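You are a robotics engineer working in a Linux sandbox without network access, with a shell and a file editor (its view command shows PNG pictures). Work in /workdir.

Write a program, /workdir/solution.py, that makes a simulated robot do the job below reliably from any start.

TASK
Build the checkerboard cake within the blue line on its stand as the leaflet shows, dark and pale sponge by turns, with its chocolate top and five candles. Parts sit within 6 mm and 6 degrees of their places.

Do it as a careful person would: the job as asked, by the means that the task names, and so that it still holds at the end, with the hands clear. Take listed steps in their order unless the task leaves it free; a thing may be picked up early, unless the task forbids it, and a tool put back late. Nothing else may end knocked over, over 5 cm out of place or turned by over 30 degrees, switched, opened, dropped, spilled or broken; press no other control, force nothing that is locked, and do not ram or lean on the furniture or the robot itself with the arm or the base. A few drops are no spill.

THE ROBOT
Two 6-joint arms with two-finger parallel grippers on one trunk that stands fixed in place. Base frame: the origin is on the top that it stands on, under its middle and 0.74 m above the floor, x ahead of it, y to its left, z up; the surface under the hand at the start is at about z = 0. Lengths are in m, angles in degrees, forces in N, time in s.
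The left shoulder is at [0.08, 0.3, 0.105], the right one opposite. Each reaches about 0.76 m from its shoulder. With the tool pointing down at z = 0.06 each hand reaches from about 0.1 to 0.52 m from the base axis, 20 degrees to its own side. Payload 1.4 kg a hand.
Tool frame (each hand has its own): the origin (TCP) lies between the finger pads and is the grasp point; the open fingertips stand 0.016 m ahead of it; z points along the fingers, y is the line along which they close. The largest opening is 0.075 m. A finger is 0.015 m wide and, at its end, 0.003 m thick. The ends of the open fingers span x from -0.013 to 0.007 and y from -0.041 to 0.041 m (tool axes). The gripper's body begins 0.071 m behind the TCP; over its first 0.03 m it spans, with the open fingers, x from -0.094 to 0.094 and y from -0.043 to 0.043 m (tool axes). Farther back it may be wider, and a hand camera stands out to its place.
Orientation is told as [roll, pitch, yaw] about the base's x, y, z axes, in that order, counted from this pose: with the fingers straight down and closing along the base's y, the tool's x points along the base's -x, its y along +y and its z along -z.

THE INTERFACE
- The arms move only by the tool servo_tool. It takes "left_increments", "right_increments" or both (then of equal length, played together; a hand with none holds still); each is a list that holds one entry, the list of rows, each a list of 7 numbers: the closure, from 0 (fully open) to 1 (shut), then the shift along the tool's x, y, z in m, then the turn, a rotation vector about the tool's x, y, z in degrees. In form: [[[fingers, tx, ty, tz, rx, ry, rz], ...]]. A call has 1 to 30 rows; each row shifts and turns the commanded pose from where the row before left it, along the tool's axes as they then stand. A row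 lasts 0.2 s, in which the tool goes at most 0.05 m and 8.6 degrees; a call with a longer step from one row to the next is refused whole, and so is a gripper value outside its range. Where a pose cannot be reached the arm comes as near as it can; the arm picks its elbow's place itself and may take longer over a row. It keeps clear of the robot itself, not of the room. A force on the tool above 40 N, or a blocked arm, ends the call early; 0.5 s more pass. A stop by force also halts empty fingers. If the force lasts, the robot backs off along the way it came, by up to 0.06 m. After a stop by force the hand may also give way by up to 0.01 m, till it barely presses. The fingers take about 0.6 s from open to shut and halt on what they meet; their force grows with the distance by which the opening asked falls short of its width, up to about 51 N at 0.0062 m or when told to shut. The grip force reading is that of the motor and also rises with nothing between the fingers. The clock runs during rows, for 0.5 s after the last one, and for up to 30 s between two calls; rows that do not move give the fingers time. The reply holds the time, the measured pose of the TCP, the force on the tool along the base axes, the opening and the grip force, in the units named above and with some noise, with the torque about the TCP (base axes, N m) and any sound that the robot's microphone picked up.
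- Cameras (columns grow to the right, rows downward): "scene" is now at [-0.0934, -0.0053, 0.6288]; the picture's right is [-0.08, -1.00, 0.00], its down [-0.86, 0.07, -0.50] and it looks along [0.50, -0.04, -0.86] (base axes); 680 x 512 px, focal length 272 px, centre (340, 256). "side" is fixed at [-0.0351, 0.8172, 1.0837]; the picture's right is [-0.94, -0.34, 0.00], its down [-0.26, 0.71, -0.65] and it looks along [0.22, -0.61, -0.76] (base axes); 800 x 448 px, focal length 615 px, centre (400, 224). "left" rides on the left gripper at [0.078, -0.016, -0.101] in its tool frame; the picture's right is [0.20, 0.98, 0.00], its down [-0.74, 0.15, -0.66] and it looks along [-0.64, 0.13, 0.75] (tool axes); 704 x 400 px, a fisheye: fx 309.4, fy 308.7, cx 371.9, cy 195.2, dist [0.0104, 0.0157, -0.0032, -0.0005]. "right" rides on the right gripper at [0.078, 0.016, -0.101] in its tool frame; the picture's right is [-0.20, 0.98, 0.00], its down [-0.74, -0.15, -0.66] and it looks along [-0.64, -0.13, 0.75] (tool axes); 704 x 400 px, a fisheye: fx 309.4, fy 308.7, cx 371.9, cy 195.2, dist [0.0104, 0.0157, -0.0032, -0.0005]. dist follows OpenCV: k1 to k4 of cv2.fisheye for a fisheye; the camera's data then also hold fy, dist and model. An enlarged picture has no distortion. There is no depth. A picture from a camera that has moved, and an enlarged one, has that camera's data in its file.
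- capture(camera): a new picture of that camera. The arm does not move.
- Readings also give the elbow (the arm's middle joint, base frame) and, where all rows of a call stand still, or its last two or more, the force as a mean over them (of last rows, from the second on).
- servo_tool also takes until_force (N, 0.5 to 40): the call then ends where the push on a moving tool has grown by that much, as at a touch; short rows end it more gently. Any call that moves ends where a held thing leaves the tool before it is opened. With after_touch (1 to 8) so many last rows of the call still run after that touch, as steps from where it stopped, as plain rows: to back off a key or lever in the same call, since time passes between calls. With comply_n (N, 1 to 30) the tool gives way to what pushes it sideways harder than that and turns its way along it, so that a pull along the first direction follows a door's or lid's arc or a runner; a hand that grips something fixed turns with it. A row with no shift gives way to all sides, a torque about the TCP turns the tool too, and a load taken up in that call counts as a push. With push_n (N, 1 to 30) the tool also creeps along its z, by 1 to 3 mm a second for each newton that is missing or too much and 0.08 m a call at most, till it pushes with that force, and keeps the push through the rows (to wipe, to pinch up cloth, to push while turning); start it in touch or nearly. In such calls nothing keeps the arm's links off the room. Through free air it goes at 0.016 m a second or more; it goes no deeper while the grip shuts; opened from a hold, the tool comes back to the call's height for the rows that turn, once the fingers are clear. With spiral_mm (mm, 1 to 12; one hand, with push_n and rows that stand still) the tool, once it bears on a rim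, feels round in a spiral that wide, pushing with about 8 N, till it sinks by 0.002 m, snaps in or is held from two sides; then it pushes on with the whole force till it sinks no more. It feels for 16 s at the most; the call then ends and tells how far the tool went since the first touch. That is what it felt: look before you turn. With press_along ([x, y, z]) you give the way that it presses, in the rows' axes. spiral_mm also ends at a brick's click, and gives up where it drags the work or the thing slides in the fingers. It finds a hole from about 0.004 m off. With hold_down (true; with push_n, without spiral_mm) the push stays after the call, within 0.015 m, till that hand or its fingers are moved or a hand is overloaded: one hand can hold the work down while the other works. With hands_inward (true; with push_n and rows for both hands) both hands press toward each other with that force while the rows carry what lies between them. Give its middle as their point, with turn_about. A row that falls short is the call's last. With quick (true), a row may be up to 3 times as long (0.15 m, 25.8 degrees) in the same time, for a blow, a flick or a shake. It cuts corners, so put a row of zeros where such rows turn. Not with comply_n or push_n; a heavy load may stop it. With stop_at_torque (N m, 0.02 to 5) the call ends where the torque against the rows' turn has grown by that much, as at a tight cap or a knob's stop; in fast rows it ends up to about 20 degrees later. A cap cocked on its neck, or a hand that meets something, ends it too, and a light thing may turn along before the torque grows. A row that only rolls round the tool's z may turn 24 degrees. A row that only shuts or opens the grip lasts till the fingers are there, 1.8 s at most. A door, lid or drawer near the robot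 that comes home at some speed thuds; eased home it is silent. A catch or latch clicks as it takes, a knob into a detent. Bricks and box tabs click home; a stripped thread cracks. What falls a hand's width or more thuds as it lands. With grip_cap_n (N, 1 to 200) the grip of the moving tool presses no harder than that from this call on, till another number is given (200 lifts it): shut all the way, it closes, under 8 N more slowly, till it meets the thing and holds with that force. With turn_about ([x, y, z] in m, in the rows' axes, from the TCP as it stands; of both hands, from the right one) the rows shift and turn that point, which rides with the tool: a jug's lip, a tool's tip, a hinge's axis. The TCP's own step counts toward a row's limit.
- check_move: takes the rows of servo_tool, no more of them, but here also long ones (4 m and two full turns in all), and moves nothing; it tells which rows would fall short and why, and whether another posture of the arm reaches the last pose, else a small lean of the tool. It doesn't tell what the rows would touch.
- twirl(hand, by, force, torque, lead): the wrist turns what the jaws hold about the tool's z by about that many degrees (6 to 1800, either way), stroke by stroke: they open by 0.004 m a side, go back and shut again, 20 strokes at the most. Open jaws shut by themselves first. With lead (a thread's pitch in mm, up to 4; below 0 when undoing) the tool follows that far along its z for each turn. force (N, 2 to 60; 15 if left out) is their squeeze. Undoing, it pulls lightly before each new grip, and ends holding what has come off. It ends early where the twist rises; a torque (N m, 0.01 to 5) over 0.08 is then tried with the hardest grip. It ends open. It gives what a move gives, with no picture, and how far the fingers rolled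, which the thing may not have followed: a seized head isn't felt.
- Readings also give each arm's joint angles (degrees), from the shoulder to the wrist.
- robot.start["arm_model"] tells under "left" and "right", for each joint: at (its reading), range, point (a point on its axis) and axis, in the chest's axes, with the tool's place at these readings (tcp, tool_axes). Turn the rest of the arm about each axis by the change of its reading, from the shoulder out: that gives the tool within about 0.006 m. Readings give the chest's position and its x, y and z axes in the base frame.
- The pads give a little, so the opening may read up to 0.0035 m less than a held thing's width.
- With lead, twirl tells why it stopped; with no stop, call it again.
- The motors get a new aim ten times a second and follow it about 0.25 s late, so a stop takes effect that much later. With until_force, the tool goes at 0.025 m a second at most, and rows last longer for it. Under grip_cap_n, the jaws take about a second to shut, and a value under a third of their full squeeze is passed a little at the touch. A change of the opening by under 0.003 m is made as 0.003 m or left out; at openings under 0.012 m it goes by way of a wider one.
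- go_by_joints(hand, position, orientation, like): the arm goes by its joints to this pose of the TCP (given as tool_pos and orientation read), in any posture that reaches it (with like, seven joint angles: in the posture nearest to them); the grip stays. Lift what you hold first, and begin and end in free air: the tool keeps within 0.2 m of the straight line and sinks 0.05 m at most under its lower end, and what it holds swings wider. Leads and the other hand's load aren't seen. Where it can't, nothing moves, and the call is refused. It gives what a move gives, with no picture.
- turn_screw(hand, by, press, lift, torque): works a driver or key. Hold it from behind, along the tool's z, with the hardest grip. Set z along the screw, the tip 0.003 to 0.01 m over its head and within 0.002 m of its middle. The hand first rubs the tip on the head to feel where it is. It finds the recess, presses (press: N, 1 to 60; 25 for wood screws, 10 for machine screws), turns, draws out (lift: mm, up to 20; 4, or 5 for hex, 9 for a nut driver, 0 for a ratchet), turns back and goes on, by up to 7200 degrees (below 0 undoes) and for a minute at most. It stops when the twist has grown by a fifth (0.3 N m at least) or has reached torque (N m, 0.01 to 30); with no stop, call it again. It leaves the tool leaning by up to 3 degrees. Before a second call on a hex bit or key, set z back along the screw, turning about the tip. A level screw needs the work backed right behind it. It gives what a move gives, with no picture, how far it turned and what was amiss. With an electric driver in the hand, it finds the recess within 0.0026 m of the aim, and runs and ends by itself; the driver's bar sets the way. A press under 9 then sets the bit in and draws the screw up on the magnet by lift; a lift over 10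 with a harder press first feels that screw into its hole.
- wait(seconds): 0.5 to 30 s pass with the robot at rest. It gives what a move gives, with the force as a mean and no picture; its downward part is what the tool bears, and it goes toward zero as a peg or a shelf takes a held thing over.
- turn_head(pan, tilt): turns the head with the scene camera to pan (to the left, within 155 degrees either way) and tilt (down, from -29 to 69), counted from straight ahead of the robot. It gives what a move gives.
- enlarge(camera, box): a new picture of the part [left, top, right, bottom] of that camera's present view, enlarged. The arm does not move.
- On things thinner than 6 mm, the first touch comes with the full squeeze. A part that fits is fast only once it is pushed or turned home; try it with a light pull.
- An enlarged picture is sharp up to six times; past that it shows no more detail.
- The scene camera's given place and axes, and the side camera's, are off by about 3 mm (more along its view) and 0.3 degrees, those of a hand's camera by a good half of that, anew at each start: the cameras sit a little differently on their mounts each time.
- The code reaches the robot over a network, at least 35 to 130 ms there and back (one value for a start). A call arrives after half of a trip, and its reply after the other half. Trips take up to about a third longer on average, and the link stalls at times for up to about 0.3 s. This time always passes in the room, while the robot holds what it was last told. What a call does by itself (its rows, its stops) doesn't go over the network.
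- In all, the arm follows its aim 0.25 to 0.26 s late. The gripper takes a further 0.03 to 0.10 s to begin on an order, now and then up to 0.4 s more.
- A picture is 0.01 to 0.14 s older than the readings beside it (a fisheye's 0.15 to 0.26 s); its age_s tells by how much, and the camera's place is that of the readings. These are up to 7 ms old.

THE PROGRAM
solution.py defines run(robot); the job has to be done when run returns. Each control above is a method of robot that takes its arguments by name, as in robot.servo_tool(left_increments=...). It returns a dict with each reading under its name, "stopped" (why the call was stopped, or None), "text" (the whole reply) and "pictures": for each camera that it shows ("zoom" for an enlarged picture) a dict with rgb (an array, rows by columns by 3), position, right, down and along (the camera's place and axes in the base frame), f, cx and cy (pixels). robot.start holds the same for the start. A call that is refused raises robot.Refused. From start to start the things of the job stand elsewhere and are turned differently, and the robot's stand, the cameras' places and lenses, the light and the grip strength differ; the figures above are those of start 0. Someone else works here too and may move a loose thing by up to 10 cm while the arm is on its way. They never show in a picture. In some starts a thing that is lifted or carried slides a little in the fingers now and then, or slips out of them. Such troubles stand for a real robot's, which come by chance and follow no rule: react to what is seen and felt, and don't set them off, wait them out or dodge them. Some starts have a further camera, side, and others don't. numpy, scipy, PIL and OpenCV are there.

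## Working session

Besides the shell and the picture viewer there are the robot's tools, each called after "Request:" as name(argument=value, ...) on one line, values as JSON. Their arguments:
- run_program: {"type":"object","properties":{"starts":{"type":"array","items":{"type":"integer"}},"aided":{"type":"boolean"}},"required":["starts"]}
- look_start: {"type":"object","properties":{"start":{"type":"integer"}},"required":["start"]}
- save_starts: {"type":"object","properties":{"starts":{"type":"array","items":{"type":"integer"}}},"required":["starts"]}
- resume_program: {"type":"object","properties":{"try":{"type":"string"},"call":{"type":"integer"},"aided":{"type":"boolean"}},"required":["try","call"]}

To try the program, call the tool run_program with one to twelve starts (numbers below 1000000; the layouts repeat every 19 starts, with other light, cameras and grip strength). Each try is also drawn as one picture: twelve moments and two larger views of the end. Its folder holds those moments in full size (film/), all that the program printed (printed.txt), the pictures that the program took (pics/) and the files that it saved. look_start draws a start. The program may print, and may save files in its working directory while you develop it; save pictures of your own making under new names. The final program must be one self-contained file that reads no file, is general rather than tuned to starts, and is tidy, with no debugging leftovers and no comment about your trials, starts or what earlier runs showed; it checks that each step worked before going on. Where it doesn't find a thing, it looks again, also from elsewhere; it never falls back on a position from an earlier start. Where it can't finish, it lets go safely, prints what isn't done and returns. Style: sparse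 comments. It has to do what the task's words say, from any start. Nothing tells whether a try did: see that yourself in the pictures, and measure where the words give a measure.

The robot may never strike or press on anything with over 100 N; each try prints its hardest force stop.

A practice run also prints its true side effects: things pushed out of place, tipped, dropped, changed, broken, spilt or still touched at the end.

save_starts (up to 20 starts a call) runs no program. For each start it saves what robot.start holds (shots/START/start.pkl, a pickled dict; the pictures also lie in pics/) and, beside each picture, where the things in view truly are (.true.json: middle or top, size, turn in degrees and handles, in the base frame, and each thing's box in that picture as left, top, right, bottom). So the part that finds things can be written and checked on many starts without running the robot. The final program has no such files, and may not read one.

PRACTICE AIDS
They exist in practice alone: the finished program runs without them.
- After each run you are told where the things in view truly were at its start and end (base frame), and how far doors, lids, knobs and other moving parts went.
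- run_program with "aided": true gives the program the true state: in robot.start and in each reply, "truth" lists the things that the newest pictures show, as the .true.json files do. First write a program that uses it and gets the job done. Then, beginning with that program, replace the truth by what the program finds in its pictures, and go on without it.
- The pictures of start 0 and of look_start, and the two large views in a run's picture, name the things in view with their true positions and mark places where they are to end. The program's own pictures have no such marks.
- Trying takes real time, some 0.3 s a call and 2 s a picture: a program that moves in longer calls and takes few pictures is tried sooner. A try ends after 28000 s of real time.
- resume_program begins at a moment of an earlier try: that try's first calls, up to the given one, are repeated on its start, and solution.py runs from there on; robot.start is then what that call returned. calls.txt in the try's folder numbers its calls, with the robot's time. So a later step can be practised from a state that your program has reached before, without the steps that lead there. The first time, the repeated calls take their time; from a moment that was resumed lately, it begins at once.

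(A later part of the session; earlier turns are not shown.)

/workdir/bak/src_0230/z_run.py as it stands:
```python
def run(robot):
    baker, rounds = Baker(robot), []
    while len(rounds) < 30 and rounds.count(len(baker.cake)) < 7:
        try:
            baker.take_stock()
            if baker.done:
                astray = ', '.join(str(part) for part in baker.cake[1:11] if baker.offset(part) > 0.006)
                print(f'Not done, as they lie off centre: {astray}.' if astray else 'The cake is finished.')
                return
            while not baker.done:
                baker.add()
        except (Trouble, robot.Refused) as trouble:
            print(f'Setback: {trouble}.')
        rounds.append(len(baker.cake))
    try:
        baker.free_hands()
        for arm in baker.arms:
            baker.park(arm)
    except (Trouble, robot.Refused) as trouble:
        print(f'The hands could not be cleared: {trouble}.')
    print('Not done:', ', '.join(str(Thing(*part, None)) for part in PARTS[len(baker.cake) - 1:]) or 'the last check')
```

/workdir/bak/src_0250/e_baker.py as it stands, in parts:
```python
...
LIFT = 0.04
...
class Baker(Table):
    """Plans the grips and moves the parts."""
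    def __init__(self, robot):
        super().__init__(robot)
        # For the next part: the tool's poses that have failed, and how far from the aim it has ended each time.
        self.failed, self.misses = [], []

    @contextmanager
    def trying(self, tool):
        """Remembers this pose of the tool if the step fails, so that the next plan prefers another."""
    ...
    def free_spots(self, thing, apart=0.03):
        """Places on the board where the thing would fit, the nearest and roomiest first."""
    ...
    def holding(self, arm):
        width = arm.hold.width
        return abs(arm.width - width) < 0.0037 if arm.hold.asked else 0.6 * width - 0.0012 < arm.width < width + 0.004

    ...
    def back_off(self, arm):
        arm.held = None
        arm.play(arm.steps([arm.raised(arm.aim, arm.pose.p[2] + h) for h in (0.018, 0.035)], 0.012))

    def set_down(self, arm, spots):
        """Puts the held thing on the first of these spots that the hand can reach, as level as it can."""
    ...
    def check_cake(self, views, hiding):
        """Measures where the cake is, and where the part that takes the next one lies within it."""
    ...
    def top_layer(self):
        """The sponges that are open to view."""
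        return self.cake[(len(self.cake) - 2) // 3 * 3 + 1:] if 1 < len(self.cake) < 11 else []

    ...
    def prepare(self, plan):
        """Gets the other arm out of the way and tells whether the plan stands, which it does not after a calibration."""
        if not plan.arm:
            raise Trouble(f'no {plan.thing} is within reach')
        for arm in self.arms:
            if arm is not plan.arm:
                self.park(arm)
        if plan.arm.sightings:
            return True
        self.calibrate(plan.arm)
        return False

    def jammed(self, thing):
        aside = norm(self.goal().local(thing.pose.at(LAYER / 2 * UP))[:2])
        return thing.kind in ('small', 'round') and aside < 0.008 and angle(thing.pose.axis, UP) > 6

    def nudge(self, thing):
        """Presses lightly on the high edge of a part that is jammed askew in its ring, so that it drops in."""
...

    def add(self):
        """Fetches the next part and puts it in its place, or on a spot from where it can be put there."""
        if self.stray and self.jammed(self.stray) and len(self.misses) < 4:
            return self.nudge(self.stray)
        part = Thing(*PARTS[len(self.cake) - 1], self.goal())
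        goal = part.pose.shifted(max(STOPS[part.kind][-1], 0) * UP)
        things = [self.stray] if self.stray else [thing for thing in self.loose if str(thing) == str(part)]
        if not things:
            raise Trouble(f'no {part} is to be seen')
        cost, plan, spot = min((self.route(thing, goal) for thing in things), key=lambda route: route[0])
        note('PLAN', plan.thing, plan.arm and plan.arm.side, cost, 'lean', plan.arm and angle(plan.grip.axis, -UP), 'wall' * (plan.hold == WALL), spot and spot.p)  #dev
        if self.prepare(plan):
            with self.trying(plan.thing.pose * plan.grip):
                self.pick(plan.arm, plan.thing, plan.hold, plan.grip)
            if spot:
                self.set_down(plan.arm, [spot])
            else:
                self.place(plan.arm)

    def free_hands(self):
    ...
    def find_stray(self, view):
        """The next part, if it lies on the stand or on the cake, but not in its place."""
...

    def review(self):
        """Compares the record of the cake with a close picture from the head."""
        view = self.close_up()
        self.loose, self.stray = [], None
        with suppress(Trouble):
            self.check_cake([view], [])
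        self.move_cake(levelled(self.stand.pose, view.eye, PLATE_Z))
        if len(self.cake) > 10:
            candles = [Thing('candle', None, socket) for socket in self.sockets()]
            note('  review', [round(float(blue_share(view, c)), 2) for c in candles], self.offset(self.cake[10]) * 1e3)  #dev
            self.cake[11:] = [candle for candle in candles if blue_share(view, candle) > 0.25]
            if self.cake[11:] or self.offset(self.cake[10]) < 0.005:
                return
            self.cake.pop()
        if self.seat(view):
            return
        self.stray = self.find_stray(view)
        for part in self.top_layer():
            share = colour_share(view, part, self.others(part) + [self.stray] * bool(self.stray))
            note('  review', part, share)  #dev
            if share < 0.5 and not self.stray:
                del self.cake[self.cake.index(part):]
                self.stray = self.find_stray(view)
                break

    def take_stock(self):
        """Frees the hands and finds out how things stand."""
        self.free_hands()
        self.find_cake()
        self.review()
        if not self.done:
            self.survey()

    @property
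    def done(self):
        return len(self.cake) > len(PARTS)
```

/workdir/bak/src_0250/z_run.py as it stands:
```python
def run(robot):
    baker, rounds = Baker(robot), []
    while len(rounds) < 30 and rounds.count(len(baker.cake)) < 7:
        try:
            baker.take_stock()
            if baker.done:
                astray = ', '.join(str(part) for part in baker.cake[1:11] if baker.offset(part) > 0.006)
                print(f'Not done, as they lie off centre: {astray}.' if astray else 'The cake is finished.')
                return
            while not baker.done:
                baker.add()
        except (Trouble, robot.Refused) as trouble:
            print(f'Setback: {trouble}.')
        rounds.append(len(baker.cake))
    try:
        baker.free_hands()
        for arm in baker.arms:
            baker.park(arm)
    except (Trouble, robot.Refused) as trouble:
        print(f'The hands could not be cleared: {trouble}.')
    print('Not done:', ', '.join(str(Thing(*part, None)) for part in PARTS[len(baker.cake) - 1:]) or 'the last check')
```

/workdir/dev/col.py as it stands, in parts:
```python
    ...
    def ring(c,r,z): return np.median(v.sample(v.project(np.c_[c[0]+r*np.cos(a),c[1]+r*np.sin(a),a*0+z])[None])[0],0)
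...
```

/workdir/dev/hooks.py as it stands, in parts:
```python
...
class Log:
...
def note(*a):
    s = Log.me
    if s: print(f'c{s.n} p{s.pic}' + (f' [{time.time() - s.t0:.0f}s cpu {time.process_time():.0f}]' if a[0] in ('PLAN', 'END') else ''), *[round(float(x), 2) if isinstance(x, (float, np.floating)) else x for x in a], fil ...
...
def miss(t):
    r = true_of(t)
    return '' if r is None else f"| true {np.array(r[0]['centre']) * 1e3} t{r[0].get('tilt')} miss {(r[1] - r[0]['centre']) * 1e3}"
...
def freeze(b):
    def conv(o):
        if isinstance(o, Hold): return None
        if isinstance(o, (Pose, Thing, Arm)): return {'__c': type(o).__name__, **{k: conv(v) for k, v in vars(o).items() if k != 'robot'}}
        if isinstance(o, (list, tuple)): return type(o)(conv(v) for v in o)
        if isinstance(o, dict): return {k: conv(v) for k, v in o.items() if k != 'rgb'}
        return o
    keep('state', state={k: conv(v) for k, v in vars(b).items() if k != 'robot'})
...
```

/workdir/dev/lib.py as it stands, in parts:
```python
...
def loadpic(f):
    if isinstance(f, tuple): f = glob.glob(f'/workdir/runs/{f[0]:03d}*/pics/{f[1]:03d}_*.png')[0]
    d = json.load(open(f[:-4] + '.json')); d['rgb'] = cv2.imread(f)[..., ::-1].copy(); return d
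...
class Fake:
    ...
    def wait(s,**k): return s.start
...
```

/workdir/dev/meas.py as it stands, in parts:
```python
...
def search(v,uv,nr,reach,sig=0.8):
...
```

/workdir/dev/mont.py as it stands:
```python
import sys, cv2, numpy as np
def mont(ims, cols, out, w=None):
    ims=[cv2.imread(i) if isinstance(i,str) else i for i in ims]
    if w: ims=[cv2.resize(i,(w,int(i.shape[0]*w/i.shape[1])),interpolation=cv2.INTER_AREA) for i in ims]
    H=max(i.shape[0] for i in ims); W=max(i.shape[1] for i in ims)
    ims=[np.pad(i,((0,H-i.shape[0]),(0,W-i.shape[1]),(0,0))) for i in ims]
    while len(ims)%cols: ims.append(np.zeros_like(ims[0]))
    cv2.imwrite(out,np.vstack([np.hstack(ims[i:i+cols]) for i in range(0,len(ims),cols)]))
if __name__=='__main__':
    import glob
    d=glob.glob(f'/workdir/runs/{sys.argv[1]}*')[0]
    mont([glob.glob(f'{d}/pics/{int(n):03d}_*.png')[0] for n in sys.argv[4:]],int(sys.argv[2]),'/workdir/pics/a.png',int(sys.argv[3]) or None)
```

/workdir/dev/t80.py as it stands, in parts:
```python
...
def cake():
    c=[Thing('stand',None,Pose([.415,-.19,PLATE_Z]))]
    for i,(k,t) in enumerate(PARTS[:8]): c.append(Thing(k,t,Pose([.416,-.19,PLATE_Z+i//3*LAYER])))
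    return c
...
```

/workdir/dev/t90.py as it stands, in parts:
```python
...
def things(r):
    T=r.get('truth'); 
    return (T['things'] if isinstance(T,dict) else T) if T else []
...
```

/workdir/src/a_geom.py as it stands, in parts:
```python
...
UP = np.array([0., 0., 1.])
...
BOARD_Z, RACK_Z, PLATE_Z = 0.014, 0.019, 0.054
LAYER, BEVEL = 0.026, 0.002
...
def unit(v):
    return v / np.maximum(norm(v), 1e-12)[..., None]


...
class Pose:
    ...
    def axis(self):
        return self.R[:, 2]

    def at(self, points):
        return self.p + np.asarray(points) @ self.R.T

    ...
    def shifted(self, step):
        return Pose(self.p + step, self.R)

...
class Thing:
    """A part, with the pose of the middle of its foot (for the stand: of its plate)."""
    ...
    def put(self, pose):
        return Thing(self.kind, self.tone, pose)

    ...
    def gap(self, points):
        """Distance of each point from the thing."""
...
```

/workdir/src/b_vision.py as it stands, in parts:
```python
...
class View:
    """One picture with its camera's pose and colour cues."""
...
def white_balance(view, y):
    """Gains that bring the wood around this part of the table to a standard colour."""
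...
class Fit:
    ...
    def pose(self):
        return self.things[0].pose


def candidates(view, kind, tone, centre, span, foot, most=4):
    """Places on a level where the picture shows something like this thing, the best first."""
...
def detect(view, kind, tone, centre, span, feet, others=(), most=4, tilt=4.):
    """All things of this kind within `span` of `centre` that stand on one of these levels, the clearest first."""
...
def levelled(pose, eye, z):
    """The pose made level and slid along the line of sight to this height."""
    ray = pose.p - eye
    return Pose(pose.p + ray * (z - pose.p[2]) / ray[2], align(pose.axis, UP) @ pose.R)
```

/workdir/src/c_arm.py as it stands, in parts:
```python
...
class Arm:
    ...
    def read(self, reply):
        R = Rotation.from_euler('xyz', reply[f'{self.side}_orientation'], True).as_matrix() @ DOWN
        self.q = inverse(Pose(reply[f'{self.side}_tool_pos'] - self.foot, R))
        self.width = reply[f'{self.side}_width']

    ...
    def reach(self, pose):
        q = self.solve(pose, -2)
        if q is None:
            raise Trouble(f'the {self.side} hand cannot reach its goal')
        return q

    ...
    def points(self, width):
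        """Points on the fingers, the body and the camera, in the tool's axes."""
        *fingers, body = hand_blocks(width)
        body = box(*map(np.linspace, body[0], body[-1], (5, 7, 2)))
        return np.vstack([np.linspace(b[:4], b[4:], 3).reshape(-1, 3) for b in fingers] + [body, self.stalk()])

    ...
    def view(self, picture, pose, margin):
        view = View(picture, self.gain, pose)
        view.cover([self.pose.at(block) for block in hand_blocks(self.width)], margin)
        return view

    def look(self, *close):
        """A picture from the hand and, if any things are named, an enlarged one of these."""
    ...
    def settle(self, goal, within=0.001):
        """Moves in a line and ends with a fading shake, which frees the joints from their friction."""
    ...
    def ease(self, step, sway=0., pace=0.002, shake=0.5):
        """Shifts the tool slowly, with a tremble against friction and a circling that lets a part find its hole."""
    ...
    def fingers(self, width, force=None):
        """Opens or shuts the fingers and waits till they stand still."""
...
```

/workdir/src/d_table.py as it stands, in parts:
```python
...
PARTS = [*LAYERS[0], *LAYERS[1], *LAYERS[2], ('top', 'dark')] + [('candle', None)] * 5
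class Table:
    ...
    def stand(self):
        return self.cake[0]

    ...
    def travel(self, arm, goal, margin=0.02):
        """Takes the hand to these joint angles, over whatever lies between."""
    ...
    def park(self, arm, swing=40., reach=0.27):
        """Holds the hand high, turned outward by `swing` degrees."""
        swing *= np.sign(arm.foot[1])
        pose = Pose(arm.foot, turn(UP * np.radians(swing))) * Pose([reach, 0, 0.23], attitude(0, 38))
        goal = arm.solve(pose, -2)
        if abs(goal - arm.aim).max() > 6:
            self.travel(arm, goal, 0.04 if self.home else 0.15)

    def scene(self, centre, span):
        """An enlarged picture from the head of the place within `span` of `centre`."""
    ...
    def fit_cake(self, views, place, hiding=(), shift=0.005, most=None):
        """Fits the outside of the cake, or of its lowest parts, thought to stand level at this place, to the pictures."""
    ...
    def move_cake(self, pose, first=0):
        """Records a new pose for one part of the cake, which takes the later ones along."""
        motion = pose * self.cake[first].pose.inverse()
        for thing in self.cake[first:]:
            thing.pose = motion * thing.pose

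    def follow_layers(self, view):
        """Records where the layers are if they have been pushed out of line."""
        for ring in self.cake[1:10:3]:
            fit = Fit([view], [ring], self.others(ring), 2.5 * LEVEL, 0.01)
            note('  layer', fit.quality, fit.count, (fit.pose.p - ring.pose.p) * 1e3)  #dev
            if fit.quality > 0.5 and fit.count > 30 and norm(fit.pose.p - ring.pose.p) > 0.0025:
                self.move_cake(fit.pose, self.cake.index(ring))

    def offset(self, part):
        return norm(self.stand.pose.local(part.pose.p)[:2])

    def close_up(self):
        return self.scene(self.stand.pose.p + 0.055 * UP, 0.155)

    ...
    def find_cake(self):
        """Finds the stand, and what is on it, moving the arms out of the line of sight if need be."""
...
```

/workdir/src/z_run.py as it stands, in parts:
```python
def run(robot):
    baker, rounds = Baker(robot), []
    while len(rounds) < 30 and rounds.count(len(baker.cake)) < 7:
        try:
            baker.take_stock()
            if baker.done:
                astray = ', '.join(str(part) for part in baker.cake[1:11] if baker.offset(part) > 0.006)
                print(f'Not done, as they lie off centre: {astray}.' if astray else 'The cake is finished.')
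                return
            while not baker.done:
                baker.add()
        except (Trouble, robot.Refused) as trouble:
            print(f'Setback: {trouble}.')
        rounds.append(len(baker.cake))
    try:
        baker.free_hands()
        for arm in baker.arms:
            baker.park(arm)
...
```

View /workdir/pics/a.png

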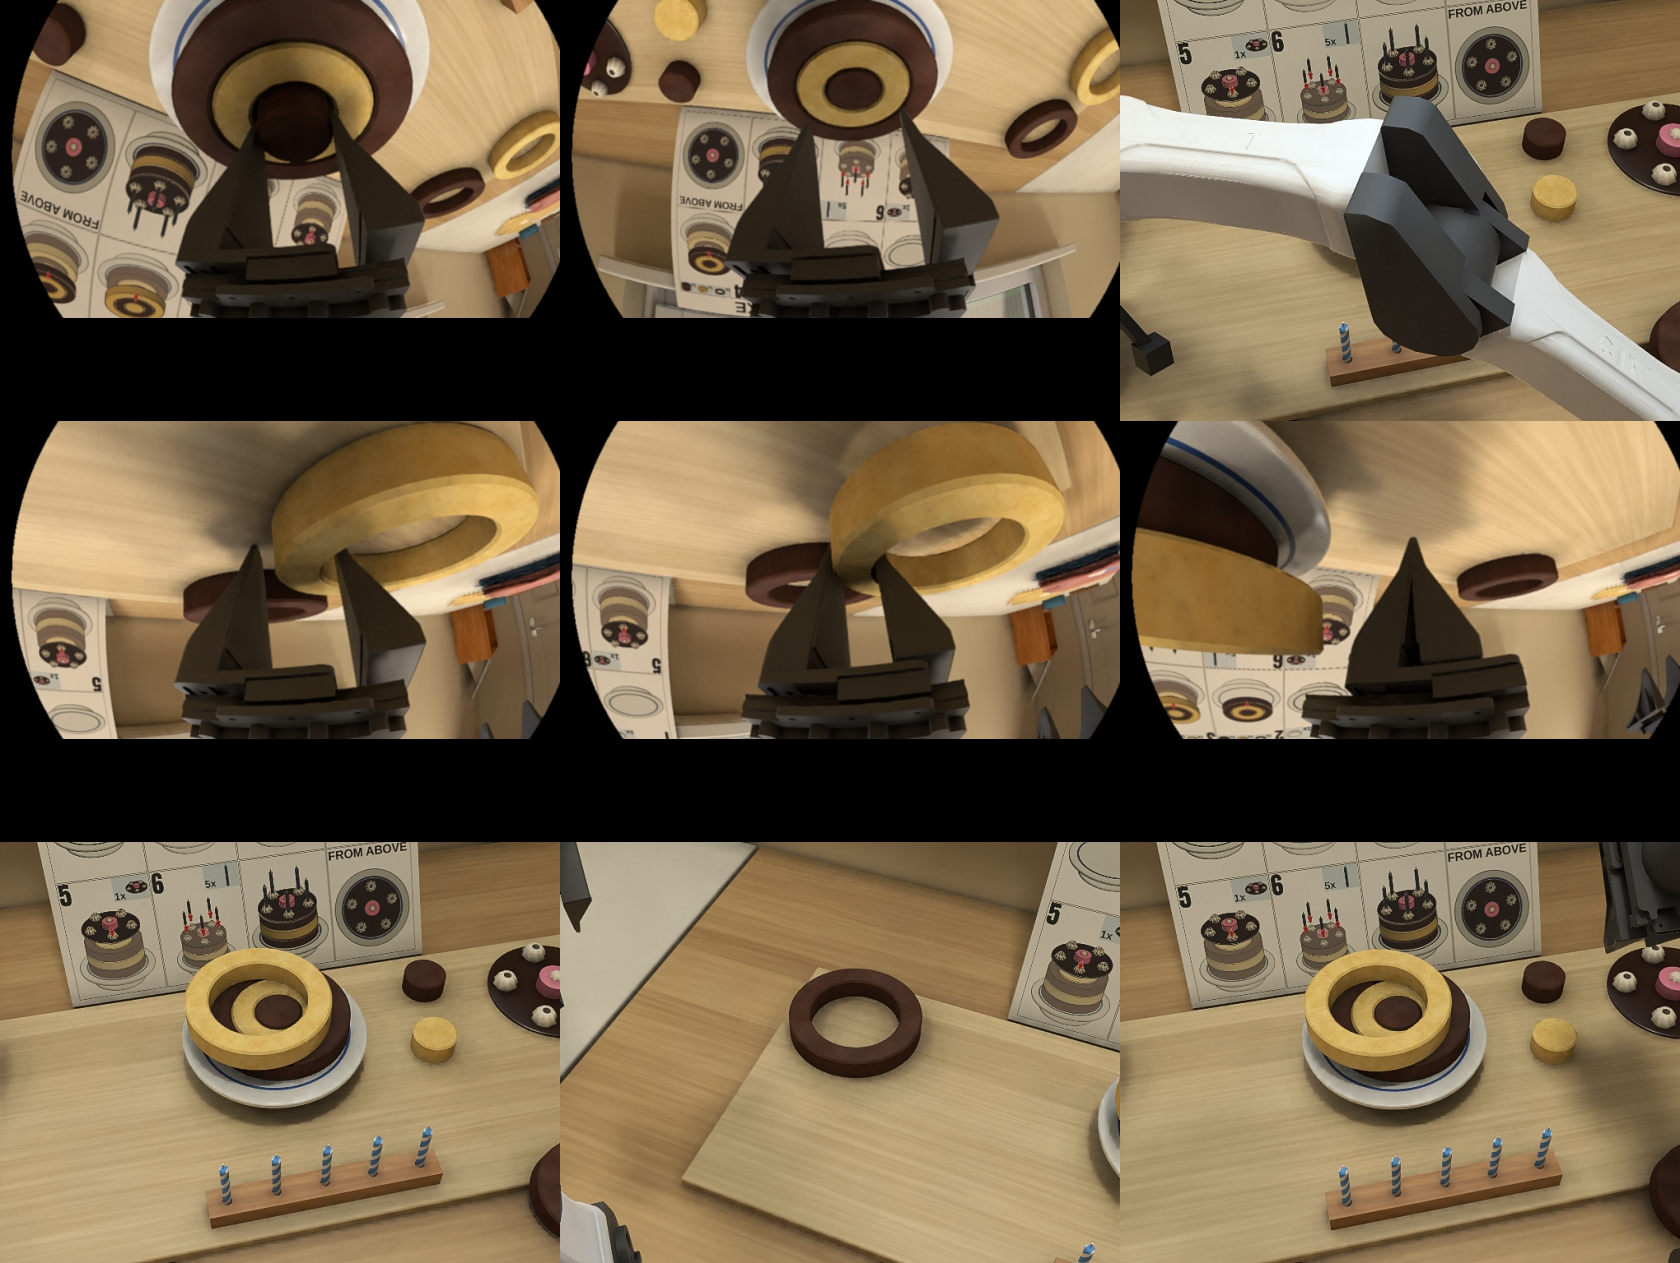

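```bash
cd /workdir && grep -l "left the tool" runs/*/printed.txt runs/*/notes.txt 2>/dev/null | sed 's/\/[a-z]*\.txt//' | sort -u | while read d; do echo "$d: $(grep -h 'left the tool' $d/printed.txt | cut -c1-90 | tr '\n' '|')"; done; ls runs | cut -c1-3 | uniq -c | tail -16 | tr '\n' ' '; sed -n 1,200p src/a_geom.py
```

```text
runs/014_start0: the left arm was stopped: stopped in row 6 (left hand): the held thing left the tool; the |
runs/016_start0: 
runs/026_start8: 9 the right arm was stopped: stopped in row 5 (right hand): the held thing left the tool; |
runs/027_start0: 
runs/027_start1: 
runs/027_start13: 
runs/027_start14: 
runs/027_start17: 
runs/027_start3: 8 the right arm was stopped: stopped in row 2 (right hand): the held thing left the tool; |
runs/027_start5: 
runs/027_start7: 
runs/027_start8: 9 the right arm was stopped: stopped in row 18 (right hand): the held thing left the tool;|
runs/027_start9: 3 the left arm was stopped: stopped in row 5 (left hand): the held thing left the tool; th|
runs/029_start0: 
runs/029_start1: 
runs/029_start11: 
runs/029_start12: 
runs/029_start13: 
runs/029_start17: 
runs/029_start2: 
runs/029_start3: 
runs/029_start5: 
runs/029_start7: 
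runs/029_start9: 
runs/030_start3: 
runs/030_start7: 
runs/030_start9: 
runs/034_start28: 9 the right arm was stopped: stopped in row 18 (right hand): the held thing left the tool;|
runs/045_start117: 9 the right arm was stopped: stopped in row 13 (right hand): the held thing left the tool;|
runs/045_start120: 2 the right arm was stopped: stopped in row 6 (right hand): the held thing left the tool; |
runs/050_start141: 9 the right arm was stopped: stopped in row 6 (right hand): the held thing left the tool; |
runs/052_start162: Setback: the left arm was stopped: stopped in row 6 (left hand): the held thing left the t|
runs/053_start178: Setback: the right arm was stopped: stopped in row 27 (right hand): the held thing left th|
     12 038       2 039       2 040       4 041       6 042      12 043      12 044      12 045      12 046       1 047       1 048       1 049      12 050      12 051      12 052      12 053 """Builds the checkerboard cake: three sponge layers, the chocolate top and five candles.

The head camera maps the table. Every grasp and every placement is then measured in the hand camera by fitting
the parts' known shapes to their edges, because the arms' readings are too coarse for the fits between the parts.
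"""
from collections import namedtuple
from contextlib import contextmanager, suppress

import cv2
import numpy as np
from scipy.ndimage import gaussian_filter1d, maximum_filter
from scipy.optimize import least_squares
from scipy.spatial.transform import Rotation

UP = np.array([0., 0., 1.])
DOWN = np.diag([-1., 1., -1.])
BOARD_Z, RACK_Z, PLATE_Z = 0.014, 0.019, 0.054
LAYER, BEVEL = 0.026, 0.002
SPONGE = {'large': (0.0487, 0.072), 'small': (0.0245, 0.0474), 'round': (0., 0.0234)}
LINE_R, PLATE_R = 0.0767, 0.096
DISC_R, DISC_H, KNOB_R, KNOB_H = 0.073, 0.005, 0.019, 0.023
HOLE_R, HOLE_H, HOLE_DEPTH = 0.00433, 0.0208, 0.0158
HOLES = np.array([[0.0541 * np.cos(a), 0.0541 * np.sin(a), HOLE_H] for a in np.arange(5) * 0.4 * np.pi])
CANDLE_R, CANDLE_L, SOCKET = 0.00392, 0.07, 0.018
STRIPE, BLUE_SHARE = 0.0152, 0.6

# Upright tubes (x, y, inner radius, outer radius, foot, top) that make up each thing.
TUBES = {kind: [(0, 0, r, R, BEVEL, LAYER - BEVEL), (0, 0, r and r + BEVEL, R - BEVEL, 0, LAYER)]
         for kind, (r, R) in SPONGE.items()}
TUBES['stand'] = [(0, 0, 0, PLATE_R, BOARD_Z - PLATE_Z, 0)]
TUBES['top'] = [(0, 0, 0, DISC_R, 0, DISC_H), (0, 0, 0, KNOB_R, 0, KNOB_H), (0, 0, 0, 0.008, 0, KNOB_H + 0.004)]
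TUBES['top'] += [(x, y, 0, r, 0, h) for x, y, _ in HOLES for r, h in ((0.013, 0.013), (0.008, HOLE_H))]
TUBES['candle'] = [(0, 0, 0, CANDLE_R, 0, CANDLE_L - 0.001), (0, 0, 0, 0.0005, 0, CANDLE_L + 0.007)]
TUBES['hole'] = [(0, 0, HOLE_R, HOLE_R + 0.001, 0, HOLE_DEPTH)]
TUBES['post'] = [(0, 0, 0, 0.045, 0, 0.15)]
TUBES['holder'] = [(0, 0, 0, 0.025, BOARD_Z - RACK_Z, 0.015)]
NOUNS = {'large': 'large ring', 'small': 'small ring'}


class Trouble(Exception):
    """A step did not work."""


def norm(v):
    return np.linalg.norm(v, axis=-1)


def unit(v):
    return v / np.maximum(norm(v), 1e-12)[..., None]


def ramp(x, lo, hi):
    return np.clip((x - lo) / (hi - lo), 0, 1)


def wrap(degrees, period=360):
    return (degrees + period / 2) % period - period / 2


def turn(v):
    return Rotation.from_rotvec(v).as_matrix()


def turn_vector(R):
    return Rotation.from_matrix(R).as_rotvec()


def angle(a, b):
    return np.degrees(np.arctan2(norm(np.cross(a, b)), np.dot(a, b)))


def align(a, b):
    """The smallest rotation that takes direction a to direction b."""
    return turn(unit(np.cross(a, b)) * np.radians(angle(a, b)))


def heading(v):
    return np.degrees(np.arctan2(v[1], v[0]))


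def attitude(yaw, lean):
    """Tool axes, with the fingers leaning away from the hand's camera."""
    return Rotation.from_euler('yz', [-lean, yaw], degrees=True).as_matrix() @ DOWN


class Pose:
    def __init__(self, p, R=np.eye(3)):
        self.p, self.R = np.array(p, float), np.array(R, float)

    def __mul__(self, other):
        return Pose(self.at(other.p), self.R @ other.R)

    @property
    def axis(self):
        return self.R[:, 2]

    def at(self, points):
        return self.p + np.asarray(points) @ self.R.T

    def local(self, points):
        return (np.asarray(points) - self.p) @ np.linalg.inv(self.R).T

    def inverse(self):
        return Pose(self.local(0 * UP), np.linalg.inv(self.R))

    def shifted(self, step):
        return Pose(self.p + step, self.R)

    def spun(self, degrees):
        return Pose(self.p, self.R @ turn(UP * np.radians(degrees)))

    def towards(self, other, share):
        return Pose(self.p + share * (other.p - self.p), self.R @ turn(share * turn_vector(self.R.T @ other.R)))


class Thing:
    """A part, with the pose of the middle of its foot (for the stand: of its plate)."""

    def __init__(self, kind, tone, pose):
        self.kind, self.tone, self.pose = kind, tone, pose

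    def __str__(self):
        return f'{self.tone} {NOUNS.get(self.kind, self.kind)}' if self.tone else self.kind

    def put(self, pose):
        return Thing(self.kind, self.tone, pose)

    @property
    def radius(self):
        return TUBES[self.kind][0][3]

    def gap(self, points):
        """Distance of each point from the thing."""
        P = self.pose.local(points)
        x, y, r, R, z0, z1 = np.array(TUBES[self.kind]).T
        rho = np.hypot(P[..., :1] - x, P[..., 1:2] - y)
        side = np.maximum(rho - R, np.where(r > 0, r - rho, -1))
        along = np.maximum(P[..., 2:] - z1, z0 - P[..., 2:])
        return (np.hypot(np.maximum(side, 0), np.maximum(along, 0)) + np.minimum(np.maximum(side, along), 0)).min(-1)

    def entry(self, eye, points, slack=0.0004):
        """Where the line from the eye through each point enters the thing: 1 is at the point, infinity is never."""
        o = self.pose.local(eye)
        dx, dy, dz = (self.pose.local(points) - o).T[..., None] + 1e-9
        x, y, r, R, z0, z1 = np.array(TUBES[self.kind]).T
        a, b = (z0 + slack - o[2]) / dz, (z1 - slack - o[2]) / dz
        flat = dx ** 2 + dy ** 2
        middle = ((x - o[0]) * dx + (y - o[1]) * dy) / flat
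        miss = (o[0] + middle * dx - x) ** 2 + (o[1] + middle * dy - y) ** 2
        inner, outer = (np.sqrt(np.maximum(radius ** 2 - miss, 0) / flat) for radius in (r + slack * (r > 0), R - slack))
        start, end = np.maximum(np.minimum(a, b), middle - outer), np.minimum(np.maximum(a, b), middle + outer)
        start = np.where(abs(start - middle) < inner, middle + inner, start)
        return np.where((start < end) & (end > 0), start, np.inf).min(1)

    def hull(self):
        a = np.linspace(0, 2 * np.pi, 8 if self.kind == 'candle' else 32, endpoint=False)
        _, _, _, R, z0, z1 = TUBES[self.kind][0]
        return self.pose.at(np.vstack([np.c_[R * np.cos(a), R * np.sin(a), z + 0 * a] for z in (z0, z1)]))
```

```bash
cd /workdir && cat > dev/u1.py <<'EOF'
from lib import *
d='/workdir/runs/053_start178/pics/'
T=object.__new__(Table)
p=loadpic(d+'178_zoom.png'); g=white_balance(View(p),-0.12); view=View(p,g)
st=Pose([0.417,-0.12,PLATE_Z])
T.cake=[Thing('stand',None,st)]+[Thing(k,t,st) for k,t in PARTS[:3]]; T.loose=[]
centre=np.array([0.38,-0.12,PLATE_Z])
print(candidates(view,'stand',None,centre,0.25,PLATE_Z,3))
for most in (None,2,1):
    f=T.fit_cake([view],st.p,(),0.015,most); print(most,f.quality,f.count,f.pose.p*1e3,np.degrees(f.pose.axis[:2]))
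fs=detect(view,'large','pale',st.p+LAYER*UP,0.08,[PLATE_Z+LAYER],T.cake,3,12.)
print([(f.quality,f.count,f.pose.p*1e3) for f in fs])
for most in (None,2,1):
    f=T.fit_cake([view],st.p,[fs[0].things[0]],0.015,most); print(most,f.quality,f.count,f.pose.p*1e3,np.degrees(f.pose.axis[:2]))
EOF
cd dev && python3 u1.py
```

```text
[(np.float32(0.3409935), array([ 0.42, -0.12,  0.05]))]
None 0.26014922150579683 61.655365496873856 [ 408.07 -118.49   75.12] [-0.51  0.8 ]
2 0.26014922150579683 61.655365496873856 [ 408.07 -118.49   75.12] [-0.51  0.8 ]
1 0.7161198220718866 62.302424520254135 [ 421.6  -120.31   55.78] [-0.05 -0.06]
[(np.float64(0.9035721044056118), np.float64(144.57153670489788), array([ 419.34, -103.9 ,   85.01]))]
None 0.48121514398118725 66.40768986940384 [ 405.66 -118.74   77.19] [0.25 0.92]
2 0.48121514398118725 66.40768986940384 [ 405.66 -118.74   77.19] [0.25 0.92]
1 0.877286604172747 62.28734889626503 [ 421.45 -120.26   56.02] [-0.07 -0.08]
```

```bash
cd /workdir && cp -r src bak/src_0420 && cat > dev/u2.py <<'EOF'
import glob,re,numpy as np
r=[]
for f in glob.glob('/workdir/runs/04[3-6]*/notes.txt')+glob.glob('/workdir/runs/05[01]*/notes.txt'):
    for l in open(f):
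        m=re.search(r'layer ([\d.]+) ([\d.]+) \[(.*?)\]',l)
        if m:
            v=np.array(m[3].split(),float); q,c=float(m[1]),float(m[2])
            if q>.5 and c>30: r.append((round(np.hypot(*v[:2]),1),q,c,f.split('/')[3]))
r.sort(); print(len(r),np.percentile([x[0] for x in r],[50,90,97])); print(r[-12:])
EOF
python3 dev/u2.py; cat dev/x_hide.py | head -40
```

```text
126 [0.6  1.45 2.25]
[(np.float64(1.5), 0.74, 39.43, '050_start144'), (np.float64(1.5), 0.75, 39.7, '050_start144'), (np.float64(1.5), 0.83, 42.43, '045_start113'), (np.float64(1.7), 0.58, 91.05, '050_start141'), (np.float64(2.1), 0.53, 83.45, '050_start121'), (np.float64(2.1), 0.75, 40.48, '050_start145'), (np.float64(2.2), 0.6, 90.48, '050_start144'), (np.float64(2.2), 0.71, 39.0, '050_start145'), (np.float64(2.4), 0.69, 105.26, '050_start141'), (np.float64(2.9), 0.62, 96.28, '050_start141'), (np.float64(3.1), 0.68, 36.94, '050_start141'), (np.float64(3.4), 0.8, 113.51, '050_start141')]
_scan = Table.scan
def scan(self, view, centre):
    out = _scan(self, view, centre)
    if view.dist is None and abs(self.stand.pose.p[1] + 0.23) < 0.012:
        out = [(s, t) for s, t in out if str(t) not in ('pale round', 'pale large ring')]
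    return out
Table.scan = scan
MOST, UNTIL = int('__MOST__'), int('__UNTIL__')
@guarded
def run(robot):
    robot = Log(robot)
    b = begin(robot); last = []
    for k in range(14):
        try:
            if k or not RESUME: b.take_stock()
            if b.done:
                print('finished', [round(float(b.offset(t)) * 1e3, 1) for t in b.cake[1:11]]); note('END'); return
            while not b.done:
                if len(b.cake) > UNTIL: print('until'); return
                freeze(b); b.add()
        except (Trouble, robot.Refused) as e:
            note('TROUBLE', e); print(len(b.cake) - 1, str(e)[:100])
            last.append((len(b.cake), str(e)))
            if last[-5:] == [last[-1]] * 5 or len(last) >= MOST: break
    print('gave up')
```

```bash
cd /workdir && python3 - <<'EOF'
import re
f='src/e_baker.py'; s=open(f).read()
def rep(a,b):
    global s
    assert s.count(a)==1,(s.count(a),a); s=s.replace(a,b)
rep("""        self.failed, self.misses = [], []

    @contextmanager""","""        self.failed, self.misses = [], []
        self.pushes = 0

    @contextmanager""")
rep('''    def add(self):
        """Fetches the next part and puts it in its place, or on a spot from where it can be put there."""
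        if self.stray and self.jammed(self.stray) and len(self.misses) < 4:
            return self.nudge(self.stray)
''','''    def straighten(self, ring):
        """Pushes the layer of this large ring back to the middle of the stand with the shut fingers."""
        self.pushes += 1
        away = unit((ring.pose.p - self.stand.pose.p) * [1, 1, 0])
        shift = (ring.radius + 0.025) * away - 0.005 * UP
        mark = Thing('round', ring.tone, Pose(ring.pose.p + shift))
        plan = self.plan(mark, mark.pose)
        note('PLAN straighten', plan.cost, self.offset(ring) * 1e3, away, plan.arm and (plan.arm.side, plan.grip.R[:, 0]))  #dev
        if plan.arm and self.prepare(plan):
            arm, plan.arm.closure = plan.arm, 1.
            self.travel(arm, arm.reach((mark.pose * plan.grip).shifted(LIFT * UP)))
            for height in (0.025, 0):
                self.check_cake(arm.look(), [])
                arm.settle((Pose(ring.pose.p + shift) * plan.grip).shifted(height * UP), 0.002)
            centred = ring.put(Pose(np.r_[self.stand.pose.p[:2], ring.pose.p[2]]))
            note('  push', centred.gap(arm.pose.at(arm.points(0))).min() * 1e3, miss(ring))  #dev
            arm.ease(-away * centred.gap(arm.pose.at(arm.points(0))).min())
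            arm.ease(0.012 * away)
            self.back_off(arm)
            self.find_cake()

    def add(self):
        """Fetches the next part and puts it in its place, or on a spot from where it can be put there."""
        if self.stray and self.jammed(self.stray) and len(self.misses) < 4:
            return self.nudge(self.stray)
        pushed = [ring for ring in self.top_layer()[:1] if self.offset(ring) > 0.0045 and self.pushes < 4]
        if pushed and not self.stray:
            return self.straighten(*pushed)
''')
rep('''            if spot:
                self.set_down(plan.arm, [spot])
''','''            if spot or pushed:
                self.set_down(plan.arm, [spot] if spot else self.free_spots(plan.arm.load))
''')
rep('''        for arm in self.arms:
            if arm.held and self.holding(arm):
''','''        for arm in self.arms:
            if arm.held:
                # Jaws that have lost their part take a moment to shut.
                arm.read(self.robot.wait(seconds=1.5))
            if arm.held and self.holding(arm):
''')
rep('''    def review(self):
''','''    def look_past(self, view, thing):
        """Measures the stand and the layers past a thing that has fallen on them and may have pushed them."""
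        self.loose = [thing]
        fit = self.fit_cake([view], self.stand.pose.p, self.loose, 0.01, 1)
        note('  past', fit.quality, fit.count, (fit.pose.p - self.stand.pose.p) * 1e3)  #dev
        if fit.quality > 0.6 and fit.count > 30:
            self.move_cake(levelled(fit.pose, view.eye, PLATE_Z))
            self.follow_layers(view)

    def review(self):
''')
rep('''        self.stray = self.find_stray(view)
        for part in self.top_layer():
''','''        self.stray = self.find_stray(view)
        if self.stray and self.offset(self.stray) > 0.008:
            self.look_past(view, self.stray)
        for part in self.top_layer():
''')
rep('''        self.free_hands()
        self.find_cake()
        self.review()
''','''        self.free_hands()
        try:
            self.find_cake()
        except Trouble:
            # A part that has fallen on the cake can hide too much of it.
            for arm in self.arms:
                self.park(arm)
            if not (self.home and len(self.cake) < 11 and self.find_stray(self.close_up())):
                raise
        self.review()
''')
open(f,'w').write(s)
EOF
cat > dev/x_fall.py <<'EOF'
@guarded
def run(robot):
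    robot = Log(robot)
    b = Baker(robot)
    st = Pose([0.422, -0.12, PLATE_Z]); b.home = st
    b.cake = [Thing('stand', None, st)] + [Thing(k, t, st) for k, t in PARTS[:3]]
    b.gain = white_balance(b.scene(st.p, 0.28), -0.12)
    b.ends = [-0.5, 0.24]
    for k in range(5):
        try:
            b.take_stock()
            while len(b.cake) < 5:
                freeze(b); b.add()
            print('until', [round(float(b.offset(t)) * 1e3, 1) for t in b.cake[1:11]]); return
        except (Trouble, robot.Refused) as e:
            note('TROUBLE', e); print(len(b.cake) - 1, str(e)[:100])
    print('gave up')
EOF
python3 build.py x_fall
```

```text
x_fall 1728 lines
```

Request:
resume_program(try="053_start178", call=146, aided=true)

```text
start 178: the program ran to its end; ended at 285 s after 4 calls; force stops 0; side effects: none; picture: runs/054_start178/film.png
truly, at the start (base frame, m): cake stand middle [0.417, -0.12, 0.034], turned -90.0 degrees; chocolate sponge round middle [0.312, -0.28, 0.027], turned -90.0 degrees; small vanilla sponge ring middle [0.19, -0.498, 0.023], turned 175.0 degrees; large chocolate sponge ring middle [0.454, 0.24, 0.027], turned -90.0 degrees; vanilla sponge round middle [0.39, -0.287, 0.027], turned 170.0 degrees; small chocolate sponge ring middle [0.19, -0.362, 0.022], turned 140.0 degrees; large vanilla sponge ring middle [0.29, 0.24, 0.027], turned -90.0 degrees; chocolate sponge round middle [0.477, -0.306, 0.027], turned 2.0 degrees; small vanilla sponge ring middle [0.292, 0.08, 0.027], turned -90.0 degrees; large chocolate sponge ring middle [0.452, 0.075, 0.027], turned -90.0 degrees; chocolate cake top middle [0.442, -0.45, 0.026], turned -90.0 degrees; birthday candle middle [0.244, -0.04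, 0.054], turned -90.0 degrees; birthday candle middle [0.244, -0.085, 0.054], turned -90.0 degrees; birthday candle middle [0.244, -0.13, 0.054], turned -90.0 degrees; birthday candle middle [0.244, -0.175, 0.054], turned -90.0 degrees; birthday candle middle [0.244, -0.22, 0.054], turned -90.0 degrees
truly, at the end (base frame, m): cake stand middle [0.417, -0.12, 0.034], turned -90.0 degrees; chocolate sponge round middle [0.419, -0.124, 0.067], turned -44.0 degrees; small vanilla sponge ring middle [0.19, -0.498, 0.023], turned 175.0 degrees; large chocolate sponge ring middle [0.454, 0.24, 0.027], turned -90.0 degrees; vanilla sponge round middle [0.39, -0.287, 0.027], turned 169.0 degrees; small chocolate sponge ring middle [0.189, -0.362, 0.022], turned 140.0 degrees; large vanilla sponge ring middle [0.417, -0.104, 0.093], turned -126.0 degrees; chocolate sponge round middle [0.477, -0.306, 0.027], turned 2.0 degrees; small vanilla sponge ring middle [0.419, -0.124, 0.067], turned -125.0 degrees; large chocolate sponge ring middle [0.42, -0.125, 0.067], turned -102.0 degrees; chocolate cake top middle [0.442, -0.45, 0.026], turned -90.0 degrees; birthday candle middle [0.244, -0.04, 0.054], turned -90.0 degrees; birthday candle middle [0.244, -0.085, 0.054], turned -90.0 degrees; birthday candle middle [0.244, -0.13, 0.054], turned -90.0 degrees; birthday candle middle [0.244, -0.175, 0.054], turned -90.0 degrees; birthday candle middle [0.244, -0.22, 0.054], turned -90.0 degrees
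CRASH KeyError('scene') 817
```

```bash
cd /workdir && sed -i "s/^    b = Baker(robot)$/    robot.start = dict(robot.start, pictures=robot.capture(camera='scene')['pictures'])\n    b = Baker(robot)/" dev/x_fall.py && python3 build.py x_fall
```

```text
x_fall 1729 lines
```

Request:
resume_program(try="053_start178", call=146, aided=true)

```text
start 178: the program ran to its end; ended at 762 s after 279 calls; force stops 0; side effects: none; picture: runs/055_start178/film.png
truly, at the start (base frame, m): cake stand middle [0.417, -0.12, 0.034], turned -90.0 degrees; chocolate sponge round middle [0.312, -0.28, 0.027], turned -90.0 degrees; small vanilla sponge ring middle [0.19, -0.498, 0.023], turned 175.0 degrees; large chocolate sponge ring middle [0.454, 0.24, 0.027], turned -90.0 degrees; vanilla sponge round middle [0.39, -0.287, 0.027], turned 170.0 degrees; small chocolate sponge ring middle [0.19, -0.362, 0.022], turned 140.0 degrees; large vanilla sponge ring middle [0.29, 0.24, 0.027], turned -90.0 degrees; chocolate sponge round middle [0.477, -0.306, 0.027], turned 2.0 degrees; small vanilla sponge ring middle [0.292, 0.08, 0.027], turned -90.0 degrees; large chocolate sponge ring middle [0.452, 0.075, 0.027], turned -90.0 degrees; chocolate cake top middle [0.442, -0.45, 0.026], turned -90.0 degrees; birthday candle middle [0.244, -0.04, 0.054], turned -90.0 degrees; birthday candle middle [0.244, -0.085, 0.054], turned -90.0 degrees; birthday candle middle [0.244, -0.13, 0.054], turned -90.0 degrees; birthday candle middle [0.244, -0.175, 0.054], turned -90.0 degrees; birthday candle middle [0.244, -0.22, 0.054], turned -90.0 degrees
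truly, at the end (base frame, m): cake stand middle [0.417, -0.12, 0.034], turned -90.0 degrees; chocolate sponge round middle [0.419, -0.124, 0.067], turned -44.0 degrees; small vanilla sponge ring middle [0.19, -0.498, 0.023], turned 175.0 degrees; large chocolate sponge ring middle [0.454, 0.24, 0.027], turned -90.0 degrees; vanilla sponge round middle [0.39, -0.287, 0.027], turned 169.0 degrees; small chocolate sponge ring middle [0.189, -0.362, 0.022], turned 140.0 degrees; large vanilla sponge ring middle [0.416, -0.114, 0.093], turned -161.0 degrees; chocolate sponge round middle [0.477, -0.306, 0.027], turned 2.0 degrees; small vanilla sponge ring middle [0.419, -0.123, 0.067], turned -125.0 degrees; large chocolate sponge ring middle [0.418, -0.121, 0.067], turned -102.0 degrees; chocolate cake top middle [0.442, -0.45, 0.026], turned -90.0 degrees; birthday candle middle [0.244, -0.04, 0.054], turned -90.0 degrees; birthday candle middle [0.244, -0.085, 0.054], turned -90.0 degrees; birthday candle middle [0.244, -0.13, 0.054], turned -90.0 degrees; birthday candle middle [0.244, -0.175, 0.054], turned -90.0 degrees; birthday candle middle [0.244, -0.22, 0.054], turned -90.0 degrees
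3 the pale large ring has not stayed in its place
3 the pale large ring has not stayed in its place
until [6.2, 6.2, 6.2, 0.1]
```

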